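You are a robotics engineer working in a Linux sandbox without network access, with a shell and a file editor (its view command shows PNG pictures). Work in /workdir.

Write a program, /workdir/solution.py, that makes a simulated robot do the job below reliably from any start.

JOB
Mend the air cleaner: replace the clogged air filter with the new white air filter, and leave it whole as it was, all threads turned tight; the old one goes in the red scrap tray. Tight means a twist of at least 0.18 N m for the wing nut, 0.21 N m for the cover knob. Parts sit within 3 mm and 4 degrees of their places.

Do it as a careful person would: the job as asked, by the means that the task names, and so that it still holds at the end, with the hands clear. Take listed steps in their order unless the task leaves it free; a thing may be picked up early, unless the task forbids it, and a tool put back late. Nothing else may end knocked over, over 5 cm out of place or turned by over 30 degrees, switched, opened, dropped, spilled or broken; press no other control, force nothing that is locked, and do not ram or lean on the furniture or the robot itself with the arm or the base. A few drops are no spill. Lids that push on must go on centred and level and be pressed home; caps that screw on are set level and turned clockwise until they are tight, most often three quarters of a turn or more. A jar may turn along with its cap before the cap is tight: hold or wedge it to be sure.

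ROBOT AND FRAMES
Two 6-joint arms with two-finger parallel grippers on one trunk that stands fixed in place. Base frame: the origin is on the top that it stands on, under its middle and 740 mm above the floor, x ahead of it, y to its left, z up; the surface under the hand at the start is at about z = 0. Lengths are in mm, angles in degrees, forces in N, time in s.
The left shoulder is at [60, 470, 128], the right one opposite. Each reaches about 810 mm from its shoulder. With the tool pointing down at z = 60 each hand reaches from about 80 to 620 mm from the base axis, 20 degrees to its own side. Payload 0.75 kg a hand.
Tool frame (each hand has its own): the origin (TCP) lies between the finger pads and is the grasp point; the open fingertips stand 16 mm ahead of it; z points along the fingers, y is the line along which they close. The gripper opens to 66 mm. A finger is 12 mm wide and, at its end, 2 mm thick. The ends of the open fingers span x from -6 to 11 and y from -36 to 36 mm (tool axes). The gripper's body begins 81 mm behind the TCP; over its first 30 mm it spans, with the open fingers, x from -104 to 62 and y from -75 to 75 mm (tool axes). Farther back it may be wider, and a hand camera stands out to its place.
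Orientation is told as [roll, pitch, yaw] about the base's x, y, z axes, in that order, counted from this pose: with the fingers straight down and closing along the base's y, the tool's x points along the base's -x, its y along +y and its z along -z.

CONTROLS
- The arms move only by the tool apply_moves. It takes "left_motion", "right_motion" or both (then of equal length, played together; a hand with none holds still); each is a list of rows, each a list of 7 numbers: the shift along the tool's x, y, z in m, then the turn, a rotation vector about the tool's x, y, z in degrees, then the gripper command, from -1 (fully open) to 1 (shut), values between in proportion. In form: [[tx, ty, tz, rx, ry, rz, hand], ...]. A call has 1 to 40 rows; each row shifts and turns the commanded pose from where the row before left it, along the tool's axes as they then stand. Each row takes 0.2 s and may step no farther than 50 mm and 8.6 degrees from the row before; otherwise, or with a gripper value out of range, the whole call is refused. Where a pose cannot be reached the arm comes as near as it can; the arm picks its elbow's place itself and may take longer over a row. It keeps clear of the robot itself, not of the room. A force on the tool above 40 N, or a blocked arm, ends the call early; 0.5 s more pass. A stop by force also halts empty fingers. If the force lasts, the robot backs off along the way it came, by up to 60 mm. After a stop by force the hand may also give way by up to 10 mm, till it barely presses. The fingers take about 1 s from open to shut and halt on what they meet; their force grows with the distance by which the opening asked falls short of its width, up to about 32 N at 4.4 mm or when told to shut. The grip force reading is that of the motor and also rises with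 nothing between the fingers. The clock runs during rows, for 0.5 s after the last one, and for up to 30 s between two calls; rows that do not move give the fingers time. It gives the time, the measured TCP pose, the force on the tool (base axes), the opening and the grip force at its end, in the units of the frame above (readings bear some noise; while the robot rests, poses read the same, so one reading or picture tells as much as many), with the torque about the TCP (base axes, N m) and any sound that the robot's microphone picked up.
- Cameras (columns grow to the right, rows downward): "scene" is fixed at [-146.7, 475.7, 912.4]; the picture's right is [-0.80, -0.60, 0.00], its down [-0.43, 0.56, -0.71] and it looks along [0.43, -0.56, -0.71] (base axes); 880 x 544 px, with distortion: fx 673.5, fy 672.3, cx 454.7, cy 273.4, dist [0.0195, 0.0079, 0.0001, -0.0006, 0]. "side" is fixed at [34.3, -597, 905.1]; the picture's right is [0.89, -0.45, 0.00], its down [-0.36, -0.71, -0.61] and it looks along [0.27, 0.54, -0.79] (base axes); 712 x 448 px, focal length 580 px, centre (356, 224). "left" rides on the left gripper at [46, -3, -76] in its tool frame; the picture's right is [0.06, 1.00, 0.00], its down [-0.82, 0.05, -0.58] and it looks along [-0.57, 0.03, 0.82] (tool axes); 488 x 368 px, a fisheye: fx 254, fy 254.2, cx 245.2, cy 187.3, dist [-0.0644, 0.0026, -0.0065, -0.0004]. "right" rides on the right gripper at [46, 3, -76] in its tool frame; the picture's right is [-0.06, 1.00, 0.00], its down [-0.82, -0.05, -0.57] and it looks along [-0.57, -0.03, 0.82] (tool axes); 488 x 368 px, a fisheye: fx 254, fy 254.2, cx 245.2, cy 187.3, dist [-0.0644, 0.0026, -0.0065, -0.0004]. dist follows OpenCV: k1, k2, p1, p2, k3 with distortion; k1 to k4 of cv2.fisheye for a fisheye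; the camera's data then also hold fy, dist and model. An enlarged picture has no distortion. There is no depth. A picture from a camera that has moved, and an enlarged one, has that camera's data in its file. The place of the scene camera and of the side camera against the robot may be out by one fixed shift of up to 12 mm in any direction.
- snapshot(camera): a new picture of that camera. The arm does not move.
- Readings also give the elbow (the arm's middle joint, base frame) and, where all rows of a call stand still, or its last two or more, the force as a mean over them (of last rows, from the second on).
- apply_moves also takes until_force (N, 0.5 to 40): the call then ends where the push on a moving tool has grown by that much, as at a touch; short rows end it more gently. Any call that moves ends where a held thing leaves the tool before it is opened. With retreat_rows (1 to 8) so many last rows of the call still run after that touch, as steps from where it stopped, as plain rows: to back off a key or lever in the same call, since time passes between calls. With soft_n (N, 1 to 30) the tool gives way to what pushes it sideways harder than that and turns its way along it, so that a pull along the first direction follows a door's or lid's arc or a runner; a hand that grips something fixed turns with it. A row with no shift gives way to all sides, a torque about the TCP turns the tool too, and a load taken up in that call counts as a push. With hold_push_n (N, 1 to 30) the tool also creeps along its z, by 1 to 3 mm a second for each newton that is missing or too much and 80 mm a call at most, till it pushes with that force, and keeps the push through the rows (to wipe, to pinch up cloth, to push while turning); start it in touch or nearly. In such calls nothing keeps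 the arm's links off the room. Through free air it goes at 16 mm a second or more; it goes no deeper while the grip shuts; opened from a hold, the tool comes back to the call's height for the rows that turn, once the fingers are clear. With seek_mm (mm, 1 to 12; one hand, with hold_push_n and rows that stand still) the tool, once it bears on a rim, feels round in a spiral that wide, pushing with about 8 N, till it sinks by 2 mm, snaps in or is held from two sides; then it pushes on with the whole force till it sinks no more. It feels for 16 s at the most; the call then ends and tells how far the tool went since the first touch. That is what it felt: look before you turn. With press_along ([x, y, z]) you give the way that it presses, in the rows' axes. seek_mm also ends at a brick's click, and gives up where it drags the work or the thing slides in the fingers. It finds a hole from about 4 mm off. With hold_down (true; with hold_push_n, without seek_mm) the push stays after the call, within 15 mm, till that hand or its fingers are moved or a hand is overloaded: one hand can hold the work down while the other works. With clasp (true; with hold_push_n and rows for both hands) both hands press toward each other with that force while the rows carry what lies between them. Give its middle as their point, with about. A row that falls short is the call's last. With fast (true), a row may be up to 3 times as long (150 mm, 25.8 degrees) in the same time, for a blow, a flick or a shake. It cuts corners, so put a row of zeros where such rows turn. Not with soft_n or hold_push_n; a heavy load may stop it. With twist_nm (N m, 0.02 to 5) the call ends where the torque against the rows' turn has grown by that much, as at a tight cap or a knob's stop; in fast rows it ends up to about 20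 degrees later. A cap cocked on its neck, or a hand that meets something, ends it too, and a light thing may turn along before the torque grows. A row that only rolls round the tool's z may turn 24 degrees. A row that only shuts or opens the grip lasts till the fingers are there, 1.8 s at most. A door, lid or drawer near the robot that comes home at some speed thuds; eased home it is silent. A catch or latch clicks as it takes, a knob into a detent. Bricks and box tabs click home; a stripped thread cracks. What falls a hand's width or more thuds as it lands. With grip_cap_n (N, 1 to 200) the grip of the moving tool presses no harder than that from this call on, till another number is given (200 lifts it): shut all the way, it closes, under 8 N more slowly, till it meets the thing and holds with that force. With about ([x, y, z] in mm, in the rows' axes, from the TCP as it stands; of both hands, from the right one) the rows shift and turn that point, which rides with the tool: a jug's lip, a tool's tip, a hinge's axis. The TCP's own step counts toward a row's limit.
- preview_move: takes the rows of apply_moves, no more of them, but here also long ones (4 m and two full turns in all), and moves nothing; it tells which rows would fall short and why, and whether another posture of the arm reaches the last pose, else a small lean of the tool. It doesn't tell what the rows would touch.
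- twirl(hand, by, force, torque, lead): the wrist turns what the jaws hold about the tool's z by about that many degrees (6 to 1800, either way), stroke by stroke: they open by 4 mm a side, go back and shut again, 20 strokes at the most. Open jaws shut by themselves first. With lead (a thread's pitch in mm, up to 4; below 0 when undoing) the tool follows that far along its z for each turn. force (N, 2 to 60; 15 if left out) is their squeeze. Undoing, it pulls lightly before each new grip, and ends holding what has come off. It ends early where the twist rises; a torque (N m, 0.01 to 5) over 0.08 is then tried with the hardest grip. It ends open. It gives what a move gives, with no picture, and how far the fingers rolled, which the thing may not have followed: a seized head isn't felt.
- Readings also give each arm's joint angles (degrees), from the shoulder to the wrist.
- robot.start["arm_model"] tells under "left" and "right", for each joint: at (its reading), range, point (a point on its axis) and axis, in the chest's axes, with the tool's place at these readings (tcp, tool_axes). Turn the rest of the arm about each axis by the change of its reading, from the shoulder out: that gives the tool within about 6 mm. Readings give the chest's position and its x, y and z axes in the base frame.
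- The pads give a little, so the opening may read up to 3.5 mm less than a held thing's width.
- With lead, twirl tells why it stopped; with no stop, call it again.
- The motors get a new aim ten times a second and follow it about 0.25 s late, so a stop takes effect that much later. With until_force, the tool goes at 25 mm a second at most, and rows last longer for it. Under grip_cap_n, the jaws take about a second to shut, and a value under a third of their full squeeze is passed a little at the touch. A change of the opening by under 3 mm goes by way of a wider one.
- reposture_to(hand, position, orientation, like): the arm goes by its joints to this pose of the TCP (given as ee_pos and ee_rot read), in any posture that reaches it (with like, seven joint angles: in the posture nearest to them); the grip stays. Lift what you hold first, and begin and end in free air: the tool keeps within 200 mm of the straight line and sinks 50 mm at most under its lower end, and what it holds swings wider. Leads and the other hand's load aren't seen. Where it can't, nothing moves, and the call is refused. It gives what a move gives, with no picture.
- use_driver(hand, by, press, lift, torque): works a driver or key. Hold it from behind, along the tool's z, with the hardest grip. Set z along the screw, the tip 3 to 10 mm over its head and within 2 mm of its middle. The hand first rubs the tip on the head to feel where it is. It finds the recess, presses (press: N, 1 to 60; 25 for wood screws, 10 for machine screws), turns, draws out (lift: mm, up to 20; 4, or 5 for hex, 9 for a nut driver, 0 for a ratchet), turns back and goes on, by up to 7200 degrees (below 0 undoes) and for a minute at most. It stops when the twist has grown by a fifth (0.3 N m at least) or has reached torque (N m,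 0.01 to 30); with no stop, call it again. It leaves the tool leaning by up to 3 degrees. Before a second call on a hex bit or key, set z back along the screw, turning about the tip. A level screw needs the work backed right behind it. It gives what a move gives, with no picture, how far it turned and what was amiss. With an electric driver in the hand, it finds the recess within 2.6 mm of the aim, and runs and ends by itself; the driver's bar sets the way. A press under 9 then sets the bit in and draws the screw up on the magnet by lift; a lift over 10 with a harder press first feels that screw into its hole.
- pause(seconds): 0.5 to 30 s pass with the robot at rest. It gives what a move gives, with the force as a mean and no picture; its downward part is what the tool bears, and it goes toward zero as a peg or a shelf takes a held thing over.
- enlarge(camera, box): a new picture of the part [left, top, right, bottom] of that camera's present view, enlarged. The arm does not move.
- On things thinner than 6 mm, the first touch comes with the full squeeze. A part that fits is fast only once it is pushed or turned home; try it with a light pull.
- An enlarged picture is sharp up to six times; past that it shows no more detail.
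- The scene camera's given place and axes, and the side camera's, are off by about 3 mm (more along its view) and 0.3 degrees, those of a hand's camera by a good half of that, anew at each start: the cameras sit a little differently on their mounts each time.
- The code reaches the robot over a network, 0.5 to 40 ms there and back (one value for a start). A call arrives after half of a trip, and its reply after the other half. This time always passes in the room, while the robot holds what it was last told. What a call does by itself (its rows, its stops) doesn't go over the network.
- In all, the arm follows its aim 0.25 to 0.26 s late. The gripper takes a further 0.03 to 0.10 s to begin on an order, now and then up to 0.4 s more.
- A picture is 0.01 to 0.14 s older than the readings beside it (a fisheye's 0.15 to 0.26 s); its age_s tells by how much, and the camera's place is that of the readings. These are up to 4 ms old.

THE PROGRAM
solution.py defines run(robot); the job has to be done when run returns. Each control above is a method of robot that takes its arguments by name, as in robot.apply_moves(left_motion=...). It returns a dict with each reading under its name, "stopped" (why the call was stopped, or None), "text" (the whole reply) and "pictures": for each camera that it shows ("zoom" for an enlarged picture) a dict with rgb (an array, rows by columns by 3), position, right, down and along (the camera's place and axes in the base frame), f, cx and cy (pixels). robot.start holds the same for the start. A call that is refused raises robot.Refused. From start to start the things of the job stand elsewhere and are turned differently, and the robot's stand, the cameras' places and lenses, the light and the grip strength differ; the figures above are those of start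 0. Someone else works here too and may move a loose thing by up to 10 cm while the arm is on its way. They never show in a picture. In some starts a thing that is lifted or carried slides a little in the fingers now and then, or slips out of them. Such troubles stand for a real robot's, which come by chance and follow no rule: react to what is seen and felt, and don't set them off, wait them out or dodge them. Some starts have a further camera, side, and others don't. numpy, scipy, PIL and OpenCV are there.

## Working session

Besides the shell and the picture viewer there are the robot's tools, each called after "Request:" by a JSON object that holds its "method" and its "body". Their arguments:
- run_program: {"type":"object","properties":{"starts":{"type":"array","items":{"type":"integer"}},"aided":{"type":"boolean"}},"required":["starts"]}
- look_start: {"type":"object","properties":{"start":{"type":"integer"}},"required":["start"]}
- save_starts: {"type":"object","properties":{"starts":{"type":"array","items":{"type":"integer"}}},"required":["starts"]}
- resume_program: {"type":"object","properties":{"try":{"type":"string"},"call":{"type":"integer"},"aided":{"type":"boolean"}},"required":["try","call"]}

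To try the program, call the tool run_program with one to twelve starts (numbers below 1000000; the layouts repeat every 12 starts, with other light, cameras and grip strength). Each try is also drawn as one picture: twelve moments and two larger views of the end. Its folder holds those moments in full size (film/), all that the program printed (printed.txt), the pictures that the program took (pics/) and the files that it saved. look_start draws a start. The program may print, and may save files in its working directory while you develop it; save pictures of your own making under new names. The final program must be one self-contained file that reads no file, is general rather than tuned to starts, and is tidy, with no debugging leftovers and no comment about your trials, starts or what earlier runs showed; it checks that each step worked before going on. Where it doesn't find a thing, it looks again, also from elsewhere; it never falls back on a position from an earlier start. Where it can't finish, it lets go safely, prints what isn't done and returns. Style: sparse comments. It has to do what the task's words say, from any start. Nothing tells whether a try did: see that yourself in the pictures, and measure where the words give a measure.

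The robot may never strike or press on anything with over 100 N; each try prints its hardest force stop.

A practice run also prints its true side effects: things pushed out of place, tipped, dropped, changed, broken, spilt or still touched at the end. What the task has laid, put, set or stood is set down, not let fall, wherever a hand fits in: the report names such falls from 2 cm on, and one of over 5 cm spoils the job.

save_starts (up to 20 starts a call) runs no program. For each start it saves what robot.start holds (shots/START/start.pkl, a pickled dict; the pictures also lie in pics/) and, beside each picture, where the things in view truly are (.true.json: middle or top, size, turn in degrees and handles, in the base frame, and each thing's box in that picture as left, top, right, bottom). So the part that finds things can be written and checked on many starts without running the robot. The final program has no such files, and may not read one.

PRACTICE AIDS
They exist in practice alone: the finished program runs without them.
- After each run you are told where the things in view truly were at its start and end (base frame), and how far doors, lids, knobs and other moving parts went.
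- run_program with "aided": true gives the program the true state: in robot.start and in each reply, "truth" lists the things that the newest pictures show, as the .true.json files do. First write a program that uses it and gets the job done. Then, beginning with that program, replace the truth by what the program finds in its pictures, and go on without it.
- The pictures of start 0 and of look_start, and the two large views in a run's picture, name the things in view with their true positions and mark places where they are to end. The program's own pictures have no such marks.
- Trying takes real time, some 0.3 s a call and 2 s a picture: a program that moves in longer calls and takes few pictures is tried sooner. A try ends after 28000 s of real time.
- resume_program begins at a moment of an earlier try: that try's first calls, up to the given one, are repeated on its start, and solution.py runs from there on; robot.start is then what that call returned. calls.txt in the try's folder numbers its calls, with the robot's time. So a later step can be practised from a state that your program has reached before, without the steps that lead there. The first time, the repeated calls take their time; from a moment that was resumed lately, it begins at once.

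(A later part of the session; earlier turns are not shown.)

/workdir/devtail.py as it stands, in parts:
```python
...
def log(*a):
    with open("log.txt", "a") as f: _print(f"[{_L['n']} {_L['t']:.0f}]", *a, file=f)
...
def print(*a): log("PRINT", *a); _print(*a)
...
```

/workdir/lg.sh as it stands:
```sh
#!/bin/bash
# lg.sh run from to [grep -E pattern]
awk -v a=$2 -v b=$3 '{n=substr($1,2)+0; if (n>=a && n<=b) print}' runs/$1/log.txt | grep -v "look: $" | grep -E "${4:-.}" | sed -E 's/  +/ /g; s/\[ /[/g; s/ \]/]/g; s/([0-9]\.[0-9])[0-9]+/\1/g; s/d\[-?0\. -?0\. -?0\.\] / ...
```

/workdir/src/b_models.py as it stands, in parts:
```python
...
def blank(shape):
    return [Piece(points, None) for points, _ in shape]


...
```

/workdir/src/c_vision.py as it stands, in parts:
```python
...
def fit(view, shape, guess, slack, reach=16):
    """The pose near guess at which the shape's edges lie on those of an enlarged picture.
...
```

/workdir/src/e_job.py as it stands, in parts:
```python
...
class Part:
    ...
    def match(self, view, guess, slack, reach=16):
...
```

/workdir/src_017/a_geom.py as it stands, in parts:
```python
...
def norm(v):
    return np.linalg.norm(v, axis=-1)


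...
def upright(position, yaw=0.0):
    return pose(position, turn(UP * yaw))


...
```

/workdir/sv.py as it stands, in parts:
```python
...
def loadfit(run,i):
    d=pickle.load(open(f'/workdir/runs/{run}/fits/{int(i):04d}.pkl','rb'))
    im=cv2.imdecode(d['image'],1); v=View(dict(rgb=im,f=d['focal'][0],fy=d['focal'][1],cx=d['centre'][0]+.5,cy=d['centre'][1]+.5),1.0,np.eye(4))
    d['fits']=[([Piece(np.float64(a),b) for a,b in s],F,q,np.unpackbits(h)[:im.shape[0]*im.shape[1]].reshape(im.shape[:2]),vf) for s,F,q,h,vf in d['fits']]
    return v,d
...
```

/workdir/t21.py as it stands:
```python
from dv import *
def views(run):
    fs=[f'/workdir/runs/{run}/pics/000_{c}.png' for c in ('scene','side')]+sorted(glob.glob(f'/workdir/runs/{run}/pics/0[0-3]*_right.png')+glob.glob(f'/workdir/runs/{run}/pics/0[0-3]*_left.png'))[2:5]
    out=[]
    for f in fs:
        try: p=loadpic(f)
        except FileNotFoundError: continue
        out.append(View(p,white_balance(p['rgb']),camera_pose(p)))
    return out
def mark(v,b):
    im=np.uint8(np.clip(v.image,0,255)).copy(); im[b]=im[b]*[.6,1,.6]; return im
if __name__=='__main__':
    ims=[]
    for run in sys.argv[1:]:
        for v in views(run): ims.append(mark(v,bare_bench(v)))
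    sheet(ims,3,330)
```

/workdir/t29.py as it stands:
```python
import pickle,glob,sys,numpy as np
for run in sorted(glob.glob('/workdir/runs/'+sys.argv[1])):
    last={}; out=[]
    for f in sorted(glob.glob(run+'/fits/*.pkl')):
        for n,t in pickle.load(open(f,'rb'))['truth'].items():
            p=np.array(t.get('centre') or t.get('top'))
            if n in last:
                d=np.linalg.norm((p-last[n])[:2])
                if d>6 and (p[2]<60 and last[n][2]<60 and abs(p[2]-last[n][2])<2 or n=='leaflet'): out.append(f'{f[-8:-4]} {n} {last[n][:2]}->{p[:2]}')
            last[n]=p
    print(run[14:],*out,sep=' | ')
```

```bash
cd /workdir && cat dv.py && cat > t30.py <<'EOF'
from sv import *
import glob,os
for r in sorted(glob.glob('runs/019_*'))+['runs/017_start3']:
    run=r[5:]; ids=sorted(int(os.path.basename(f)[:4]) for f in glob.glob(r+'/fits/*.pkl'))
    out=[]
    for i in ids[:8]:
        try: v,d=loadfit(run,i)
        except Exception as e: continue
        f=[f for f in d['fits'] if len(f[0])>8]
        if not f: continue
        s,F,q,h,vf=max(f,key=lambda f:f[2]); v.hidden=h; v.frame=vf
        flip=F@upright((0,0,0),180)
        if i==2: a=fit(v,s,F,(10,10,3,.5,.5,8),12).quality; b=fit(v,s,flip,(10,10,3,.5,.5,8),12).quality
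        else: a=fit(v,s,F,(3,3,3,1,1,1),12).quality; b=fit(v,s,flip,(3,3,3,1,1,1),12).quality
        a2=fit(v,s[:1]+blank(s[1:]),F,(.1,.1,.1,.05,.05,.05),4).quality; b2=fit(v,s[:1]+blank(s[1:]),flip,(.1,.1,.1,.05,.05,.05),4).quality
        out.append(f'{i}: {a:.2f}/{b:.2f} ({a2:.2f}/{b2:.2f})')
    print(run,*out,sep='  ')
EOF
python3 t30.py
```

```text
import glob,json,pickle,sys,time
_src=''.join(open(f).read() for f in sorted(glob.glob('/workdir/src/*.py')))
exec(_src)
from PIL import Image
from lib import loadpic, rpy2R
np.set_printoptions(precision=2,suppress=True,linewidth=170)
def overlay(view,items,scale=1.0):
    hidden=view.hidden
    im=(255*(np.clip(view.image,0,255)/255)**.75).astype(np.uint8); im[hidden>0,2]=120
    im=cv2.resize(im,None,fx=scale,fy=scale,interpolation=cv2.INTER_CUBIC)
    for shape,frame in items:
        p,px,n,c=model_edges(view,shape,frame)
        if not len(p): continue
        o,s=nearest_edges(view,px,n,c,3)
        for u,oo,ss in zip(px,o,s):
            cv2.circle(im,tuple(int(x) for x in ((u+.5)*scale-.5)*8),7,(0,255,0) if abs(oo)<1 and ss>1.5 else (0,80,255),-1,cv2.LINE_AA,3)
    return im
def sheet(ims,cols=4,h=400,out='/workdir/pics/m.png'):
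    ims=[cv2.resize(i,(int(i.shape[1]*h/i.shape[0]),h),interpolation=cv2.INTER_AREA) if i.shape[0]!=h else i for i in ims]
    w=max(i.shape[1] for i in ims); cols=min(cols,len(ims))
    W=np.zeros((h*((len(ims)+cols-1)//cols),w*cols,3),np.uint8)
    for j,i in enumerate(ims): W[j//cols*h:j//cols*h+h,j%cols*w:j%cols*w+i.shape[1]]=i
    Image.fromarray(W).save(out)
def vload(f,g):
    p=loadpic(f); return View(p,g,camera_pose(p))
def show(F): return f'{F[:3,3]} {turn_vector(F[:3,:3])}'
019_start108  2: 0.66/0.58 (0.90/0.38)  14: 0.77/0.65 (1.00/0.45)  21: 0.75/0.64 (1.00/0.45)
019_start109  2: 0.69/0.60 (0.96/0.56)  13: 0.80/0.69 (1.00/0.39)  20: 0.81/0.72 (1.00/0.55)  27: 0.82/0.74 (1.00/0.63)  34: 0.86/0.73 (1.00/0.38)  45: 0.90/0.81 (1.00/0.67)
019_start110  2: 0.62/0.53 (0.96/0.47)  11: 0.79/0.66 (1.00/0.30)  18: 0.83/0.74 (1.00/0.61)  25: 0.86/0.76 (1.00/0.58)  32: 0.87/0.72 (1.00/0.37)  44: 0.93/0.84 (1.00/0.62)
019_start111  2: 0.73/0.60 (0.98/0.52)  11: 0.81/0.73 (1.00/0.61)  18: 0.80/0.69 (1.00/0.53)  25: 0.77/0.66 (1.00/0.46)  32: 0.89/0.75 (1.00/0.48)  41: 0.86/0.76 (1.00/0.53)
019_start112  2: 0.58/0.61 (0.37/0.50)  10: 0.66/0.79 (0.46/1.00)  17: 0.65/0.77 (0.46/1.00)  24: 0.74/0.82 (0.59/1.00)  28: 0.82/0.91 (0.60/1.00)  40: 0.80/0.93 (0.57/1.00)
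019_start113  2: 0.61/0.56 (0.88/0.52)  11: 0.79/0.66 (1.00/0.29)  18: 0.82/0.72 (1.00/0.61)  25: 0.84/0.75 (1.00/0.57)  32: 0.84/0.71 (1.00/0.38)  42: 0.90/0.80 (1.00/0.62)
019_start114  2: 0.61/0.50 (0.75/0.36)  11: 0.82/0.74 (1.00/0.49)  18: 0.81/0.70 (1.00/0.40)  25: 0.82/0.70 (1.00/0.45)  32: 0.90/0.78 (1.00/0.54)  43: 0.81/0.72 (1.00/0.52)
019_start115  2: 0.69/0.52 (0.91/0.38)  11: 0.82/0.75 (1.00/0.58)  18: 0.81/0.71 (1.00/0.43)  25: 0.81/0.68 (1.00/0.45)  32: 0.93/0.80 (1.00/0.51)  41: 0.87/0.76 (1.00/0.48)
019_start116  2: 0.66/0.51 (0.97/0.40)  11: 0.81/0.71 (1.00/0.40)  18: 0.84/0.75 (1.00/0.58)  25: 0.83/0.74 (1.00/0.61)  32: 0.85/0.74 (1.00/0.39)  45: 0.92/0.85 (1.00/0.62)
019_start117  2: 0.71/0.60 (0.98/0.52)  11: 0.79/0.68 (1.00/0.35)  18: 0.80/0.69 (1.00/0.54)  25: 0.79/0.71 (1.00/0.62)  32: 0.89/0.75 (1.00/0.36)  42: 0.89/0.81 (1.00/0.62)
019_start118  2: 0.71/0.54 (0.95/0.40)  11: 0.82/0.74 (1.00/0.59)  18: 0.79/0.69 (1.00/0.37)  25: 0.78/0.66 (1.00/0.46)  32: 0.91/0.78 (1.00/0.48)  43: 0.87/0.75 (1.00/0.44)
019_start119  2: 0.51/0.49 (0.37/0.25)  14: 0.82/0.68 (1.00/0.37)  20: 0.77/0.64 (1.00/0.43)  26: 0.80/0.72 (1.00/0.59)  32: 0.89/0.75 (1.00/0.37)  44: 0.93/0.80 (1.00/0.58)
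017_start3  2: 0.59/0.60 (0.54/0.56)  11: 0.74/0.81 (0.59/1.00)  18: 0.70/0.81 (0.53/1.00)  25: 0.66/0.78 (0.46/1.00)  32: 0.79/0.88 (0.56/1.00)  43: 0.74/0.86 (0.47/1.00)
```

```bash
cd /workdir && for r in 111 115 118; do echo == $r; grep -n "PRINT Trying" runs/019_start$r/log.txt | cut -c1-120; done; n=$(grep -m1 "in the left hand's way" runs/019_start111/log.txt | sed -E 's/^\[([0-9]+).*/\1/'); W=210 ./lg.sh 019_start111 $((n-8)) $((n+28))
```

```text
== 111
234:[191 277] PRINT Trying again: the fingers missed the wing nut
608:[485 662] PRINT Trying again: something is in the left hand's way
622:[493 671] PRINT Trying again: something is in the left hand's way
634:[498 676] PRINT Trying again: something is in the left hand's way
== 115
172:[142 202] PRINT Trying again: something is in the left hand's way
379:[304 436] PRINT Trying again: the left hand was stopped
436:[345 490] PRINT Trying again: the left hand was stopped
== 118
386:[313 432] PRINT Trying again: something is in the left hand's way
528:[419 570] PRINT Trying again: the fingers missed the new filter
[477 651] observe: err [-4.7 -4.9 1.8 -1.7 -0.5 -4.2] q88
[477 651] inspect: new filter [-0.1 0.4 73.2] tilt [-0.2 -0.1] yaw -0.2 q99 TRUE [160.0,20.0] foot 72.0 yaw 34.0 tilt 0
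[477 651] PRINT new filter: 1.3 mm off its seat
[477 651] > install filter plate
[477 651] > fetch left filter plate
[477 651] > pick_up left filter plate
[477 651] > sight left filter plate
[478 652] l 3 d[1.2 4.0 -78.5] p[162.2,26.3,278.5] q6 114.4 F[-2.2,11.2,-7.3] T2 w66.1 
[479 653] l 4 r71 p[162.1,25.6,279.3] q6 43.5 F[-1.2,3.3,-1.4] T1 w66.1 
[480 656] l 7 d[-219.1 98.8 15.3] r-23 p[409.2,24.5,273.8] q6 41.3 F[2.2,-3.8,0.9] T3 w66.1 
[481 657] l 5 d[22.9 21.3 156.0] p[403.9,27.3,120.0] q6 41.7 F[-9.2,12.2,-3.9] T0 w66.1 
[482 658] l 12 d[-1.0 -0.5 51.6] {'until_force': 8} p[403.7,27.4,112.8] q6 41.7 F[-7.5,9.2,-2.7] T-1 w66.1 STOP4 the force on the tool changed by as much as was asked
[483 660] l 10 d[-0.8 -0.4 44.4] {'until_force': 8} p[404.2,26.5,111.2] q6 41.7 F[-9.8,11.7,-4.1] T1 w66.1 STOP4 the force on the tool changed by as much as was asked
[484 661] l 10 d[-0.8 -0.4 42.8] {'until_force': 8} p[404.3,26.7,112.0] q6 41.7 F[-9.4,12.2,-3.7] T3 w66.1 STOP3 the force on the tool changed by as much as was asked
[484 661] feel: True z 113.8
[485 662] l 4 d[0.7 0.4 -39.9] p[404.5,26.5,138.1] q6 41.6 F[-3.2,4.3,-0.2] T5 w66.1 
[485 662] NOTE left hand out of reach,approached as far as the arm can: row 3 (row 3: the arm is stretched; short by 7.0 mm and 0.0 degrees)
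[485 662] PRINT Trying again: something is in the left hand's way
[485 662] > install filter plate
[485 662] > fetch left filter plate
[485 662] > pick_up left filter plate
[485 662] > sight left filter plate
[486 663] l 2 r45 p[403.8,27.4,131.0] q6 -2.8 F[2.7,-4.0,-0.8] T0 w66.1 
[487 663] l 1 d[-0.7 -1.3 13.8] p[403.6,27.2,110.0] q6 -3.2 F[10.9,-14.4,3.1] T-3 w66.1 
[488 664] l 1 d[0.3 0.1 24.2] p[402.9,28.0,100.9] q6 -3.1 F[-7.0,9.2,-2.2] T-1 w66.1 
[489 666] l 11 d[-1.0 0.2 47.5] {'until_force': 8} p[402.3,28.2,75.7] q6 -3.1 F[-7.2,10.2,-2.7] T1 w66.1 STOP7 the force on the tool changed by as much as was asked
[490 667] l 6 d[-0.4 0.1 22.3] {'until_force': 8} p[401.7,29.0,71.4] q6 -3.1 F[-7.2,8.3,-3.4] T0 w66.1 STOP3 the force on the tool changed by as much as was asked
[491 668] l 5 d[-0.3 0.1 18.] {'until_force': 8} p[402.5,28.2,69.1] q6 -3.1 F[0.5,0.1,-0.5] T0 w66.1 STOP3 the force on the tool changed by as much as was asked
[492 669] l 5 d[-0.3 0.1 15.7] {'until_force': 8} p[402.9,27.7,68.2] q6 -3.1 F[-0.1,1.0,-0.4] T3 w66.1 STOP3 the force on the tool changed by as much as was asked
[492 669] feel: True z 70.0
[493 671] l 5 d[0.8 -0.2 -39.9] p[402.6,27.8,111.1] q6 -3.1 F[-11.3,12.0,-3.3] T-3 w66.1 
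[493 671] PRINT Trying again: something is in the left hand's way
[493 671] > install filter plate
[493 671] > fetch left filter plate
[493 671] > pick_up left filter plate
[493 671] > sight left filter plate
[494 671] l 1 d[0.1 -0.0 -5.7] p[402.9,27.5,117.8] q6 -3.1 F[-9.9,12.4,-3.8] T4 w66.1 
[495 673] l 11 d[-1.0 0.3 48.6] {'until_force': 8} p[403.1,27.3,112.2] q6 -3.1 F[-9.4,11.1,-3.1] T0 w66.1 STOP4 the force on the tool changed by as much as was asked
[496 674] l 10 d[-0.9 0.2 43.] {'until_force': 8} p[403.1,27.5,108.9] q6 -3.1 F[-7.8,11.2,-3.6] T-2 w66.1 STOP3 the force on the tool changed by as much as was asked
[497 675] l 9 d[-0.8 0.2 39.7] {'until_force': 8} p[403.6,26.6,109.3] q6 -3.1 F[-1.8,0.7,0.3] T1 w66.1 STOP3 the force on the tool changed by as much as was asked
[497 675] feel: True z 111.1
[498 676] l 5 d[0.8 -0.2 -39.9] p[402.5,28.0,141.9] q6 -3.2 F[-3.6,5.2,0.2] T-2 w66.1 
[498 676] NOTE left hand out of reach,approached as far as the arm can: row 5 (row 5: the arm is stretched; short by 9.0 mm and 0.0 degrees)
[498 676] PRINT Trying again: something is in the left hand's way
[498 676] > install filter plate
[498 676] > fetch left filter plate
[498 676] > pick_up left filter plate
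[498 676] > sight left filter plate
[499 677] l 1 d[-0.6 0.1 31.3] p[401.6,29.4,99.3] q6 -3.1 F[11.2,-14.4,2.1] T4 w66.1 
[500 678] l 12 d[-1.1 0.3 51.6] {'until_force': 8} p[401.4,29.0,90.0] q6 -3.2 F[8.2,-9.9,2.7] T1 w66.1 STOP3 the force on the tool changed by as much as was asked
[501 681] l 10 d[-0.9 0.2 42.4] {'until_force': 8} p[400.8,30.8,44.1] q6 -3.2 F[9.4,-12.4,0.4] T1 w66.1 
[501 681] feel: False z 45.9
[503 682] spot: filter plate [398.5 21.3 1.] tilt [0.6 0.8] yaw -45.0 q94 TRUE [401.0,21.0] foot 0.0 yaw -129.0 tilt 0
[504 684] l 5 d[-0.5 0.0 10.5] p[402.6,30.4,40.0] q6 -3.2 F[5.1,-7.3,1.8] T0 w40.0 
[505 685] l 5 d[-5.8 -1.8 5.6] p[406.2,23.9,41.6] q6 -3.6 F[2.4,-2.2,3.6] T1 w40.0 
[506 686] l 5 d[1.2 -1.1 7.4] p[403.5,24.6,33.7] q6 -3.3 F[1.6,-1.5,3.1] T1 w40.0 
[507 688] l 5 d[-0.4 0.6 -0.5] p[404.4,23.8,34.0] q6 -2.9 F[1.4,-2.4,3.1] T-2 w40.0 
[507 688] approach: miss [-0.0 0.7 0.2 -0.1 -0.1 -0.3] lag [-1.5 -2.8 -9.5 -0.6 0.1 -0.2]
[508 689] l 4 d[-0.3 0.0 12.8] {'until_force': 8} p[404.5,23.8,21.2] q6 -2.9 F[1.8,-2.5,2.4] T0 w40.0 
[508 689] feel: False z 23.0
[509 690] l 1 p[404.7,24.2,20.6] q6 -2.9 F[-3.3,5.1,3.9] T-2 w19.6 
[510 692] l 3 d[0.5 -0.0 -19.9] p[401.8,27.9,26.5] q6 -2.8 F[-3.7,6.8,-4.0] T-1 w19.6 
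[510 692] > put_on filter plate
[511 694] l 10 d[-26.9 1.7 -236.2] p[400.8,24.9,269.2] q6 -2.8 F[-3.7,6.2,-6.2] T0 w19.6 
[512 696] l 6 r-116 p[401.4,24.4,268.5] q6 113.5 F[2.4,-2.4,0.9] T1 w19.6 
[513 698] l 10 d[152.4 175.9 -19.6] r24 p[165.2,22.0,267.1] q6 113.5 F[0.2,-0.5,-3.4] T1 w19.6 
```

```bash
cd /workdir && W=200 ./lg.sh 019_start111 172 192; echo; W=200 ./lg.sh 019_start115 283 348
```

```text
[172 251] l 5 d[-2.9 0.1 21.0] p[163.3,25.2,168.6] q6 -9.2 F[2.0,-8.0,2.5] T1 w45.4 
[173 252] l 6 d[-0.5 0.3 -5.5] p[165.7,23.0,169.5] q6 -9.4 F[2.5,-11.3,2.8] T-3 w45.4 
[174 254] l 5 d[1.6 -1.8 -4.5] p[161.7,24.0,174.1] q6 -9.0 F[2.8,-11.2,2.2] T-4 w45.4 
[175 255] l 5 d[0.0 2.0 -0.0] p[163.7,25.3,173.4] q6 -8.8 F[3.0,-11.8,2.0] T1 w45.4 
[175 255] approach: miss [0.1 -1.0 0.7 0.0 0.0 -0.3] lag [-1.2 1.8 7.6 -1.4 0.1 -0.1]
[176 257] l 5 d[-0.1 0.2 18.1] {'until_force': 8} p[162.7,25.8,157.7] q6 -8.7 F[2.5,-10.3,1.8] T0 w45.4 
[177 258] l 2 d[-0.0 0.0 2.4] {'until_force': 8} p[163.2,25.9,156.1] q6 -8.7 F[1.9,-9.3,2.6] T2 w45.4 
[178 259] l 2 d[-0. 0.0 0.8] {'until_force': 8} p[163.0,26.2,154.5] q6 -8.7 F[2.1,-8.6,2.5] T-3 w45.4 
[178 259] feel: False z 155.8
[179 260] l 1 p[164.3,26.5,154.3] q6 -8.7 F[2.5,-5.6,-0.4] T4 w13.7 
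[180 262] l 8 d[0. -0. -0.5] r-167 p[164.0,26.1,154.9] q6 157.1 F[0.3,-4.2,-3.2] T2 w12.9 
[181 263] l 1 p[163.7,26.3,155.0] q6 157.7 F[1.1,-2.0,-1.7] T1 w45.9 
[183 264] observe: err [-4.9 -4.6 1.4 -1.8 -0.7 -4.1] q84
[183 264] inspect: wing nut [-0. 0.0 135.0] tilt [-0.1 -0.2] yaw 51.3 q91 (best of 2) TRUE [160.0,20.0] foot 135.0 yaw 51.0 tilt 0
[184 267] l 9 r206 p[163.6,26.3,155.4] q6 -47.9 F[0.9,-4.7,0.8] T-5 w45.9 
[185 269] l 5 d[-1.4 -0.1 -2.0] p[163.6,25.0,160.5] q6 -48.1 F[1.7,-6.5,2.1] T-5 w45.9 
[186 270] l 5 d[-1.2 0.0 5.9] p[162.9,25.2,161.4] q6 -48.2 F[0.0,-1.3,3.5] T1 w45.9 
[187 272] l 5 d[-1.1 0.7 6.8] p[162.5,23.0,154.5] q6 -47.6 F[0.8,-2.2,2.7] T3 w45.9 
[188 273] l 5 d[1.1 -0.5 0.0] p[161.9,24.4,147.9] q6 -48.1 F[2.0,-6.6,2.6] T-4 w45.9 
[188 273] approach: miss [0.8 -0.2 6.6 -0.7 -0.1 0.2] lag [-1.3 0.9 1.4 -0.7 0.2 0.0]
[189 274] l 1 p[162.1,24.3,147.8] q6 -48.0 F[2.1,-7.1,3.5] T-1 w20.7 
[190 275] l 1 p[162.3,24.2,147.7] q6 -48.0 F[2.3,-6.8,2.8] T3 w45.6 
[191 277] l 4 d[0.3 -1.0 -29.9] p[161.4,25.7,168.5] q6 -48.0 F[0.0,0.2,-2.7] T-3 w45.6 
[191 277] PRINT Trying again: the fingers missed the wing nut
[191 277] > remove wing nut
[191 277] > take_off wing nut
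[192 278] l 3 d[2.4 -4.9 -96.4] p[161.2,26.5,276.3] q6 -48.0 F[-2.1,10.7,-6.4] T0 w65.8 

[283 408] observe: err [2.2 3.7 3.1 -1.3 0.5 0.2] q91
[283 408] inspect: wing nut [0.0 -0.1 142.4] tilt [-0.0 -0.1] yaw -87.8 q92 TRUE [260.0,20.0] foot 142.0 yaw -88.0 tilt 0
[284 410] l 8 r181 p[259.2,18.8,159.1] q6 -21.9 F[-4.4,7.8,-1.7] T1 w46.1 
[285 411] l 5 d[0.5 0.4 -0.0] p[261.5,18.1,161.2] q6 -22.4 F[1.5,-4.4,3.3] T-1 w46.1 
[285 411] approach: miss [-0.1 0. -0.9 0.1 -0.0 0.2] lag [-4.9 0.8 0.3 -0.4 0.4 0.4]
[286 413] l 1 p[261.1,18.0,161.0] q6 -22.4 F[-1.3,3.8,-0.7] T1 w13.7 
[287 415] l 8 d[-0. 0. -0.6] r-181 p[261.2,22.6,160.6] q6 158.1 F[-1.0,5.5,6.8] T-5 w13.7 
[288 417] l 1 p[261.0,22.8,160.7] q6 158.1 F[-0.8,2.7,-1.0] T0 w45.7 
[290 418] observe: err [2.7 3.6 3.4 -1.2 0.5 0.1] q91
[290 418] inspect: wing nut [-0.0 -0.1 142.3] tilt [0.1 -0.0] yaw 92.6 q91 TRUE [260.0,20.0] foot 142.0 yaw 93.0 tilt 0
[291 420] l 1 p[261.0,22.7,160.9] q6 158.1 F[-1.6,3.3,-0.5] T0 w13.7 
[292 421] l 1 d[-0.0 -0.0 -4.] p[261.0,22.5,161.1] q6 158.2 F[-4.4,13.6,-2.5] T-4 w13.7 
[293 422] l 4 d[-0.1 -0.0 -10.] {'until_force': 8} p[261.2,20.9,168.2] q6 158.3 F[1.7,-3.4,2.5] T0 w13.7 STOP4 the force on the tool changed by as much as was asked
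[294 423] l 2 d[-0.0 -0. -2.9] {'until_force': 8} p[261.0,21.4,168.2] q6 158.3 F[-0.6,1.5,-0.2] T0 w13.7 STOP2 the force on the tool changed by as much as was asked
[294 423] feel: True z 171.7 foot 149.7
[295 424] l 1 d[0.0 0.0 4.] p[261.3,20.9,166.5] q6 158.3 F[2.2,-5.8,2.4] T0 w13.7 
[296 426] l 1 p[260.9,22.0,166.7] q6 158.3 F[-3.0,7.1,-2.9] T1 w45.7 
[298 427] observe: err [2.6 3.5 3.1 -1.2 0.5 0.2] q91
[298 427] inspect: wing nut [0.0 -0.4 143.1] tilt [0.2 0.0] yaw 93.4 q87 TRUE [260.0,20.0] foot 142.0 yaw 93.0 tilt 0
[298 427] > undo left wing nut 1
[299 429] l 8 r179 p[261.0,21.2,165.2] q6 -20.7 F[0.6,-0.2,0.8] T2 w45.7 
[300 431] l 6 d[0.4 -0.4 -15.8] p[262.2,21.6,183.8] q6 -21.2 F[0.7,-4.2,3.0] T-1 w45.7 
[301 432] l 5 d[-3.1 -1.4 3.8] p[261.1,18.1,178.8] q6 -20.9 F[2.2,-3.9,3.3] T-3 w45.7 
[301 432] approach: miss [-0.1 0.1 1.0 -0.2 -0.0 -0.1] lag [-6.2 -2.3 -2.4 -1.5 0.0 0.1]
[302 434] l 5 d[0.0 -0.1 17.8] {'until_force': 8} p[260.4,18.4,158.6] q6 -20.8 F[2.4,-5.7,4.1] T3 w45.7 
[302 434] feel: False z 161.7
[303 435] l 1 p[261.4,18.4,155.3] q6 -20.7 F[4.3,-7.8,2.1] T-4 w14.4 
[304 436] l 8 d[0. 0. -0.6] r-179 p[262.8,20.0,156.1] q6 25.6 F[-0.5,3.9,-0.3] T-75 w18.7 STOP5 the arm was blocked
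[304 436] PRINT Trying again: the left hand was stopped
[305 438] l 4 d[-0.1 -0.6 13.8] {'until_force': 5.0} p[262.4,19.5,156.5] q6 24.1 F[-2.1,5.7,0.4] T1 w14.4 STOP3 the force on the tool changed by as much as was asked
[305 438] feel: True z 159.6 foot 144.3
[306 439] l 1 p[262.3,19.8,156.7] q6 24.8 F[-2.1,5.0,-2.1] T-1 w46.1 
[306 439] > remove wing nut
[306 439] > take_off wing nut
[307 440] l 3 d[3.5 -2.8 -84.7] r1 p[256.6,20.5,242.1] q6 24.5 F[-3.8,11.1,-5.5] T1 w65.9 
[308 442] l 4 r-86 p[255.8,19.1,242.8] q6 110.3 F[-5.6,11.6,-6.8] T1 w65.9 
[309 442] l 1 d[0.6 1.3 -0.0] p[253.6,17.0,239.7] q6 110.4 F[4.2,-10.0,5.0] T-2 w65.9 
[310 443] l 2 d[0.1 0.4 43.8] p[254.9,16.9,190.3] q6 110.5 F[5.7,-12.7,3.1] T-1 w65.9 
[312 444] observe: err [2.7 3.3 3.5 -1.3 0.6 0.1] q89
[312 444] inspect: wing nut [-0.5 -0.1 143.5] tilt [-0.5 -0.0] yaw 105.9 q97 TRUE [260.0,20.0] foot 142.0 yaw 106.0 tilt 0
[312 444] > undo left wing nut 0.5
[313 446] l 6 r119 p[254.8,17.4,189.8] q6 -7.9 F[2.3,-4.6,-0.7] T-1 w46.1 
[314 448] l 5 d[-1.6 -0.1 19.1] p[256.2,16.0,173.3] q6 -8.3 F[5.3,-11.0,3.4] T0 w46.1 
[315 450] l 6 d[0.8 5.6 -6.6] p[261.1,18.9,190.9] q6 -8.7 F[0.9,-2.8,3.3] T2 w46.1 
[316 451] l 5 d[-0.8 -0.0 10.9] p[261.5,18.8,180.6] q6 -8.6 F[0.9,-1.8,3.5] T-3 w46.1 
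[316 451] approach: miss [-0.1 -0.2 -0.6 0.1 0.1 0.1] lag [-0.9 -0.5 -7.4 0.7 0.3 0.7]
[317 453] l 5 d[-0.5 -0.3 19.5] {'until_force': 8} p[261.2,18.2,160.3] q6 -8.4 F[0.8,-3.0,3.4] T2 w46.1 
[317 453] feel: False z 163.8
[318 454] l 1 p[261.6,18.6,159.8] q6 -8.4 F[-1.0,2.0,2.8] T-4 w13.7 
[319 456] l 8 d[-0. 0. -0.5] r-167 p[261.4,22.2,159.5] q6 158.0 F[-2.4,7.3,5.7] T-2 w13.7 
[320 457] l 1 p[261.3,22.5,159.6] q6 158.2 F[-1.2,3.3,-1.4] T2 w45.7 
[322 458] observe: err [2.4 3.5 3.4 -1.3 0.5 0.2] q91
[322 458] inspect: wing nut [0.0 -0.4 142.3] tilt [0.3 -0.0] yaw -84.6 q98 TRUE [260.0,20.0] foot 142.0 yaw -84.0 tilt 0
[323 461] l 8 r177 p[261.2,19.1,158.1] q6 -18.0 F[-1.1,2.4,0.4] T2 w45.7 
[324 462] l 5 d[-0.5 -0.2 1.6] p[261.7,18.1,159.6] q6 -18.6 F[1.0,-2.2,2.8] T-3 w45.7 
[324 462] approach: miss [-0.4 0.1 0.3 0.0 0.0 -0.3] lag [-1.4 -0.3 -7.0 0.8 0.3 0.3]
[325 464] l 1 p[261.3,17.6,158.2] q6 -18.5 F[1.0,-0.4,5.2] T1 w14.0 
[326 466] l 8 d[0. 0. -0.6] r-177 p[261.5,22.7,158.2] q6 157.6 F[-3.7,10.6,5.2] T-7 w14.0 
[327 468] l 1 p[261.3,23.0,158.4] q6 157.7 F[-2.4,4.0,-1.9] T2 w46.1 
[329 469] observe: err [2.5 3.5 3.1 -1.2 0.4 0.2] q91
[329 469] inspect: wing nut [-0.0 -0.0 142.4] tilt [0.0 -0.4] yaw 91.3 q92 TRUE [260.0,20.0] foot 142.0 yaw 91.0 tilt 0
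[330 470] l 5 d[-4.1 0.4 0.0] r1 p[261.4,21.8,153.7] q6 156.8 F[4.8,-8.0,3.7] T0 w46.1 
[331 472] l 6 d[-0.8 0.4 -6.5] p[260.6,21.7,156.1] q6 156.6 F[5.4,-11.7,2.3] T-2 w46.1 
[332 474] l 5 d[-0.7 -0.3 -4.2] p[260.6,22.6,159.4] q6 157.1 F[4.9,-11.6,2.3] T3 w46.1 
[332 474] approach: miss [0.3 -0.3 0.9 0.1 -0.0 -0.2] lag [-1.1 0.3 4.6 -0.5 -0.3 0.2]
[333 475] l 1 p[261.0,22.8,159.1] q6 157.0 F[1.3,-3.3,-0.6] T-2 w14.0 
[334 476] l 1 d[-0.0 -0.0 -4.] p[260.0,23.7,162.3] q6 157.0 F[0.2,0.5,-3.0] T-2 w14.0 
[335 477] l 4 d[-0.1 -0.1 -10.] {'until_force': 8} p[260.2,22.5,163.0] q6 157.1 F[2.7,-7.7,2.8] T1 w14.0 STOP3 the force on the tool changed by as much as was asked
[335 477] feel: True z 166.1 foot 146.3
[336 478] l 1 d[0.0 0.0 4.] p[261.1,22.6,159.2] q6 157.1 F[4.7,-8.8,6.4] T-4 w14.0 
[337 479] l 1 p[261.1,22.5,159.2] q6 157.1 F[-2.0,2.8,-1.2] T-3 w46.1 
[339 480] observe: err [2.5 3.6 3.3 -1.3 0.5 0.2] q92
[339 480] inspect: wing nut [-0.0 -0.1 142.6] tilt [0.0 0.1] yaw 92.2 q91 TRUE [260.0,20.0] foot 142.0 yaw 92.0 tilt 0
[339 480] > undo left wing nut 1
[340 483] l 8 r179 p[260.5,22.6,155.7] q6 -22.2 F[4.0,-8.4,1.1] T1 w46.1 
[341 484] l 5 d[-4.5 0.2 -0.6] p[260.8,18.8,167.0] q6 -22.6 F[1.5,-2.3,3.5] T-1 w46.1 
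[342 486] l 5 d[-1.0 0.2 6.6] p[260.4,17.3,160.5] q6 -21.9 F[1.3,-1.9,3.4] T-1 w46.1 
[343 487] l 5 d[0.7 0.6 0.2] p[261.1,18.4,159.2] q6 -22.0 F[2.0,-2.6,3.6] T0 w46.1 
[343 487] approach: miss [-0.0 -0.2 1.1 -0.2 0.0 -0.1] lag [-0.3 0.2 -1.1 0.5 0.2 0.4]
[344 488] l 1 p[261.4,18.5,158.8] q6 -22.0 F[1.5,-1.3,3.1] T-1 w14.0 
[345 490] l 8 d[0. 0. -0.6] r-180 p[262.7,21.4,159.5] q6 23.0 F[-1.3,4.1,-6.7] T-71 w19.4 STOP5 the arm was blocked
[345 490] PRINT Trying again: the left hand was stopped
[346 491] l 4 d[-0.1 -0.6 13.2] {'until_force': 5.0} p[261.4,20.2,159.9] q6 21.5 F[-2.8,6.5,-3.5] T-1 w13.7 STOP2 the force on the tool changed by as much as was asked
[346 491] feel: True z 163.2 foot 143.7
[347 492] l 1 p[261.1,20.9,160.1] q6 21.8 F[-2.7,6.2,-2.2] T1 w46.4 
[347 492] > remove wing nut
[347 492] > take_off wing nut
[348 494] l 3 d[2.6 2.4 -82.3] r1 p[260.1,22.4,242.9] q6 20.7 F[-5.3,11.7,-5.0] T-3 w65.9 
```

```bash
cd /workdir && cat > t31.py <<'EOF'
import glob,re,numpy as np
rows=[]
for f in sorted(glob.glob('runs/019_*/log.txt')+glob.glob('runs/017_*/log.txt')):
    prev={}
    for l in open(f):
        m=re.match(r'\[(\d+) \d+\]\s+([lr]) (\d+) rows d\[([^\]]*)\] r(\S+) (\{.*\})? ?p\[([^\]]*)\] q6 (\S+) F\[([^\]]*)\] T(\S+) w(\S+) ?(.*)',l)
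        if not m: continue
        n,h=int(m[1]),m[2]; F=np.array(eval(m[9])); p=np.array(eval(m[7])); d=np.array(m[4].split(),float)
        if m[6] and 'until_force' in m[6] and h in prev and prev[h][0]==n-1:
            rows.append((f,n,h,eval(m[6])['until_force'],F-prev[h][1],p-prev[h][2],d,bool(m[12].strip()),prev[h][1],F))
        prev[h]=(n,F,p)
big=[r for r in rows if not r[7] and np.linalg.norm(r[4])>r[3]+4]
print(len(rows),len(big))
for r in big[:25]: print(r[0][5:18],r[1],r[2],r[3],r[4].round(1),r[5].round(1))
print(max(abs(r[4][2])-r[3] for r in rows if not r[7]))
EOF
python3 t31.py
```

```text
1572 6
017_start2/lo 389 l 8 [  1.4 -14.7   1.7] [  0.7  -0.7 -15.3]
017_start3/lo 331 l 8 [12.4 -9.7  6.6] [  2.   -1.6 -21.5]
019_start108/ 380 l 8 [  3.7 -15.3   6. ] [  0.9  -1.1 -15.1]
019_start112/ 321 l 8 [  7.4 -18.5   5.1] [  1.1  -0.3 -18.3]
019_start115/ 381 l 8 [-4.   9.7 -5.9] [-0.2  0.5 -0.4]
019_start116/ 380 l 8 [  4.7 -16.8   5.1] [  0.3  -0.1 -17.6]
-1.2000000000000002
```

```bash
cd /workdir && W=200 ./lg.sh 019_start118 405 440; python3 t29.py '019*'
```

```text
[405 553] l 6 d[-165.9 -64.6 -9.3] r32 p[289.0,233.3,189.9] q6 -36.7 F[-2.9,3.0,-2.8] T-1 w66.0 
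[406 554] l 2 d[-3.5 0.6 69.9] p[293.7,227.9,125.5] q6 -36.7 F[0.7,-1.3,3.0] T-1 w66.0 
[407 555] l 5 d[-0.8 0.1 16.4] {'until_force': 8} p[292.1,226.9,106.4] q6 -36.6 F[0.4,0.2,3.5] T-1 w66.0 
[407 555] feel: False z 108.3
[409 556] spot: new filter [304.8 235.6 0.4] tilt [0.1 0.3] yaw 2.8 q97 TRUE [298.0,228.0] foot 0.0 yaw -70.0 tilt 0
[410 557] l 1 r14 p[291.6,226.7,104.9] q6 -50.0 F[1.7,-1.5,2.7] T2 w66.0 
[411 559] l 5 d[3.9 4.7 27.2] r-1 p[298.8,231.3,78.2] q6 -50.7 F[1.1,0.1,2.6] T1 w66.0 
[412 560] l 5 d[-2.0 0.6 7.5] p[298.9,230.9,72.4] q6 -50.6 F[1.0,-0.3,2.2] T-1 w66.0 
[413 562] l 5 d[-1.3 0.3 1.8] p[298.4,229.2,69.3] q6 -50.0 F[0.6,-0.6,2.7] T-4 w66.0 
[414 563] l 5 d[0.4 0.6 -1.2] p[299.3,231.0,70.2] q6 -51.1 F[-1.0,0.9,2.4] T-5 w66.0 
[414 563] approach: miss [-0.2 -1.5 0.3 -0.2 -0.4 0.1] lag [-4.0 5.4 -6.5 0.9 0.6 0.2]
[415 565] l 7 d[-1.0 0.7 27.6] {'until_force': 8} p[298.9,227.9,44.3] q6 -50.6 F[1.1,-0.1,2.6] T-3 w66.0 
[416 566] l 2 d[-0.0 0.0 1.7] {'until_force': 8} p[298.8,227.8,42.0] q6 -50.6 F[1.0,-0.4,3.2] T1 w66.0 
[416 566] feel: False z 43.9
[417 567] l 1 p[298.7,228.0,40.7] q6 -50.6 F[-0.8,0.1,2.4] T-1 w0.0 
[418 569] l 1 p[298.6,228.0,40.5] q6 -50.6 F[0.0,0.2,2.3] T-3 w66.0 
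[419 570] l 4 d[1.1 -0.7 -29.9] p[295.5,231.5,61.1] q6 -50.6 F[0.1,-0.3,-5.1] T0 w66.0 
[419 570] PRINT Trying again: the fingers missed the new filter
[419 570] > install new filter
[419 570] > fetch left new filter
[419 570] > pick_up left new filter
[419 570] > sight left new filter
[420 571] l 1 d[-0.4 -0.7 -27.3] p[296.9,229.4,87.1] q6 -50.5 F[-0.5,0.8,-3.4] T5 w66.0 
[422 572] spot: new filter [299.6 225.6 0.9] tilt [0.1 0.2] yaw 4.9 q12 (best of 5) TRUE [290.0,176.0] foot 0.0 yaw -71.0 tilt 0
[423 574] l 4 d[4.1 -2.0 -116.4] p[295.8,231.9,202.7] q6 -50.8 F[0.1,0.0,-4.3] T-4 w66.0 
[425 575] spot: new filter [296.7 184.0 0.7] tilt [-0.3 -0.5] yaw -1.4 q92 (best of 5) TRUE [290.0,176.0] foot 0.0 yaw -71.0 tilt 0
[426 577] l 9 r-197 p[295.4,231.4,205.9] q6 145.7 F[0.9,-0.9,-2.2] T-4 w66.0 
[427 578] l 3 d[48.2 14.2 58.6] r6 p[288.7,181.3,154.7] q6 146.4 F[0.3,-0.7,2.5] T-4 w66.0 
[428 579] l 2 d[1.5 -0.4 39.9] p[289.6,180.1,115.9] q6 146.5 F[0.5,-1.2,3.1] T1 w66.0 
[429 581] l 5 d[0.6 -0.1 15.7] {'until_force': 8} p[290.1,179.3,99.8] q6 146.5 F[1.0,-0.4,3.0] T-1 w66.0 
[429 581] feel: False z 101.7
[431 582] spot: new filter [295.7 183.6 0.6] tilt [0.5 -0.3] yaw -0.4 q99 TRUE [290.0,176.0] foot 0.0 yaw -71.0 tilt 0
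[432 584] l 5 d[1.3 0.7 27.5] r-1 p[290.5,179.9,72.5] q6 147.1 F[2.1,-0.9,3.4] T-4 w66.0 
[433 585] l 5 d[-1.3 -0.1 1.7] p[289.0,181.4,71.6] q6 147.4 F[0.7,-0.7,1.7] T3 w66.0 
[434 586] l 5 d[0.1 -1.4 0.8] p[291.7,182.0,71.1] q6 147.1 F[1.6,0.0,3.0] T-2 w66.0 
[435 588] l 5 d[0.4 1.3 0.3] p[288.6,181.2,69.7] q6 147.5 F[1.4,-1.1,2.8] T2 w66.0 
[435 588] approach: miss [1.8 0.2 1.0 0.0 0.3 0.2] lag [-1.9 6.7 -8.3 1.3 0.8 0.3]
[436 590] l 7 d[1.1 -0.1 26.9] {'until_force': 8} p[289.9,179.2,43.2] q6 147.5 F[0.6,-0.3,3.4] T1 w66.0 
[436 590] feel: False z 45.1
[437 592] l 1 p[290.0,179.2,42.7] q6 147.5 F[1.1,-1.4,7.9] T-5 w51.5 
[438 593] l 3 d[-0.8 0.1 -19.9] p[285.8,184.6,51.4] q6 147.5 F[0.4,0.4,-4.7] T-4 w51.5 
[438 593] > put_on new filter
[439 595] l 9 d[-14.5 5.2 -208.8] p[281.9,190.0,263.9] q6 146.8 F[-0.7,1.4,-4.8] T-1 w51.5 
[440 596] l 2 r30 p[281.6,189.7,266.8] q6 117.3 F[-3.1,3.9,-4.3] T1 w51.3 
019_start108
019_start109
019_start110
019_start111
019_start112
019_start113
019_start114 | 0668 air cleaner cover [284. 189.]->[261. 263.]
019_start115
019_start116 | 0382 air cleaner cover [ 208. -163.]->[ 208. -172.] | 0473 filter plate [ 290. -256.]->[ 320. -324.]
019_start117
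019_start118 | 0422 white air filter [298. 228.]->[290. 176.]
019_start119 | 0412 white air filter [367.  60.]->[390. 113.]
```

```bash
cd /workdir && for r in runs/019_*; do echo -n "$r: "; awk '/> set_down/{f=1} f&&/feel: True/{printf "%s ", $NF; f=0}' $r/log.txt; echo; done; for r in runs/019_*; do echo -n "$r: "; grep free_place $r/log.txt | sed -E 's/.*free_place: //; s/ +/ /g; s/\. /,/g' | tr '\n' ' '; echo; done; cat t26.py
```

```text
runs/019_start108: -0.1 0.5 -1.2 0.6 1.0 1.3 
runs/019_start109: -0.2 0.7 -0.1 -0.4 0.2 4.1 1.7 
runs/019_start110: -0.7 -0.7 -0.8 -1.9 3.1 3.3 
runs/019_start111: 1.4 0.4 3.5 1.3 4.9 
runs/019_start112: 0.3 1.6 0.7 -0.2 0.0 1.9 
runs/019_start113: -1.6 -1.0 -1.9 0.3 1.2 2.2 
runs/019_start114: -0.3 -0.5 1.1 -1.3 1.9 
runs/019_start115: 1.5 60.8 1.0 1.5 1.4 6.5 
runs/019_start116: -0.9 -0.4 -1.4 -1.1 -0.2 1.4 
runs/019_start117: -0.0 0.7 -1.4 0.4 1.1 5.9 
runs/019_start118: 0.5 1.1 104.9 0.1 0.3 4.7 
runs/019_start119: 0.5 1.2 1.2 0.6 -0.2 4.0 0.5 
runs/019_start108: [ 120,-220,0.] [ 400,-320,0.] [ 280,-470,0.] [ 370,-450,0.] [220,-60,0.] 
runs/019_start109: [ 280,-170,0.] [ 270,-280,0.] [ 340,-110,0.] [ 380,-190,0.] [300,-20,0.] [300,-20,0.] 
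runs/019_start110: [ 130,-220,0.] [ 230,-200,0.] [ 310,-140,0.] [ 340,-230,0.] [140,60,0.] 
runs/019_start111: [400,130,0.] [280,450,0.] [470,90,0.] [400,20,0.] 
runs/019_start112: [ 110,-230,0.] [ 390,-400,0.] [ 280,-480,0.] [ 380,-140,0.] [250,-60,0.] 
runs/019_start113: [ 210,-270,0.] [ 270,-180,0.] [ 290,-290,0.] [160,-60,0.] [160,50,0.] 
runs/019_start114: [190,170,0.] [290,200,0.] [110,170,0.] [150,250,0.] 
runs/019_start115: [330,180,0.] [400,80,0.] [110,180,0.] [170,270,0.] [400,250,0.] 
runs/019_start116: [ 190,-270,0.] [ 210,-160,0.] [ 240,-330,0.] [ 290,-250,0.] [210,-70,0.] 
runs/019_start117: [ 220,-310,0.] [ 260,-210,0.] [ 270,-380,0.] [ 330,-110,0.] [210,0,0.] 
runs/019_start118: [160,170,0.] [410,90,0.] [140,-80,0.] [100,110,0.] [230,180,0.] 
runs/019_start119: [ 140,-180,0.] [ 220,-310,0.] [ 390,-200,0.] [ 420,-100,0.] [230,60,0.] [250,60,0.] 
from t20 import *
from t21 import views
import os,dv
from multiprocessing import Pool
cv2.setNumThreads(1)
def clearance(j,hand,part,place,L):
    """least true gap between the hand's hull and the leaflet"""
    if not L: return 999
    g=j.roomiest(hand,j.grips(hand,part,upright(place)))
    loc=carry(inverse(upright([*L['centre'][:2],0],L['yaw']))@g,HAND_HULL)
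    pts=np.array([(x,s*96*(1-z/265),z) for x in range(-210,211,10) for z in range(0,266,10) for s in(-1,1)])
    return int(norm(loc[:,None]-pts).min())
def one(a):
    run,side=a
    st=sorted(os.listdir(f'runs/{run}/states'))[0][:4]; j=load(run,st)
    T={}
    for f in sorted(glob.glob(f'/workdir/runs/{run}/fits/*.pkl'))[:8]: T.update(pickle.load(open(f,'rb'))['truth'])
    j.relief=Relief(); V=views(run)
    for k,v in enumerate(V):
        if side or k!=1: j.relief.carve(v)
    out=f'{run} side {side}: '; h=j.worker; o=j.other(h)
    def put(part,hands,near):
        nonlocal out
        try: p=j.free_place(part,hands,near)
        except Failure: out+=' FAIL'; return
        room=max(m for m in range(-10,70,10) if m<0 or j.heights(part.radius+m)(p)==0)
        cut=max(j.crowding(carry(j.roomiest(x,j.grips(x,part,upright(p))),HAND_HULL)) for x in hands)
        out+=f' {"R" if len(hands)>1 else ""}({p[0]:.0f},{p[1]:.0f})m{room},c{cut:.0f},L{min(clearance(j,x,part,p,T.get("leaflet")) for x in hands)}'; part.frame=upright(p)
    for part in (j.knob,j.cover,j.nut,j.plate):
        j.mounted.remove(part); h.part=part; put(part,[h],j.cleaner[:3,3]); h.part=None
    j.mounted.remove(j.old); h.part=j.old
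    if h.distance(j.tray.frame[:3,3])>WORK_RANGE: put(j.old,[o,h],j.cleaner[:3,3]*[1,0,0])
    h.part=None; j.old.frame=j.tray.frame
    if h.distance(j.new.frame[:3,3])>WORK_RANGE: o.part=j.new; put(j.new,[h,o],j.new.frame[:3,3]*[1,0,0]); o.part=None
    return out,drawmap(j,f'{run} {side}')[0]
if __name__=='__main__':
    runs=['016_start0']+[f'017_start{k}' for k in range(1,12)]
    with Pool() as P: R=P.map(one,[(r,s) for r in runs for s in (1,0)])
    print('\n'.join(r[0] for r in R)); sheet([r[1] for r in R[1::2]],3,320)
```

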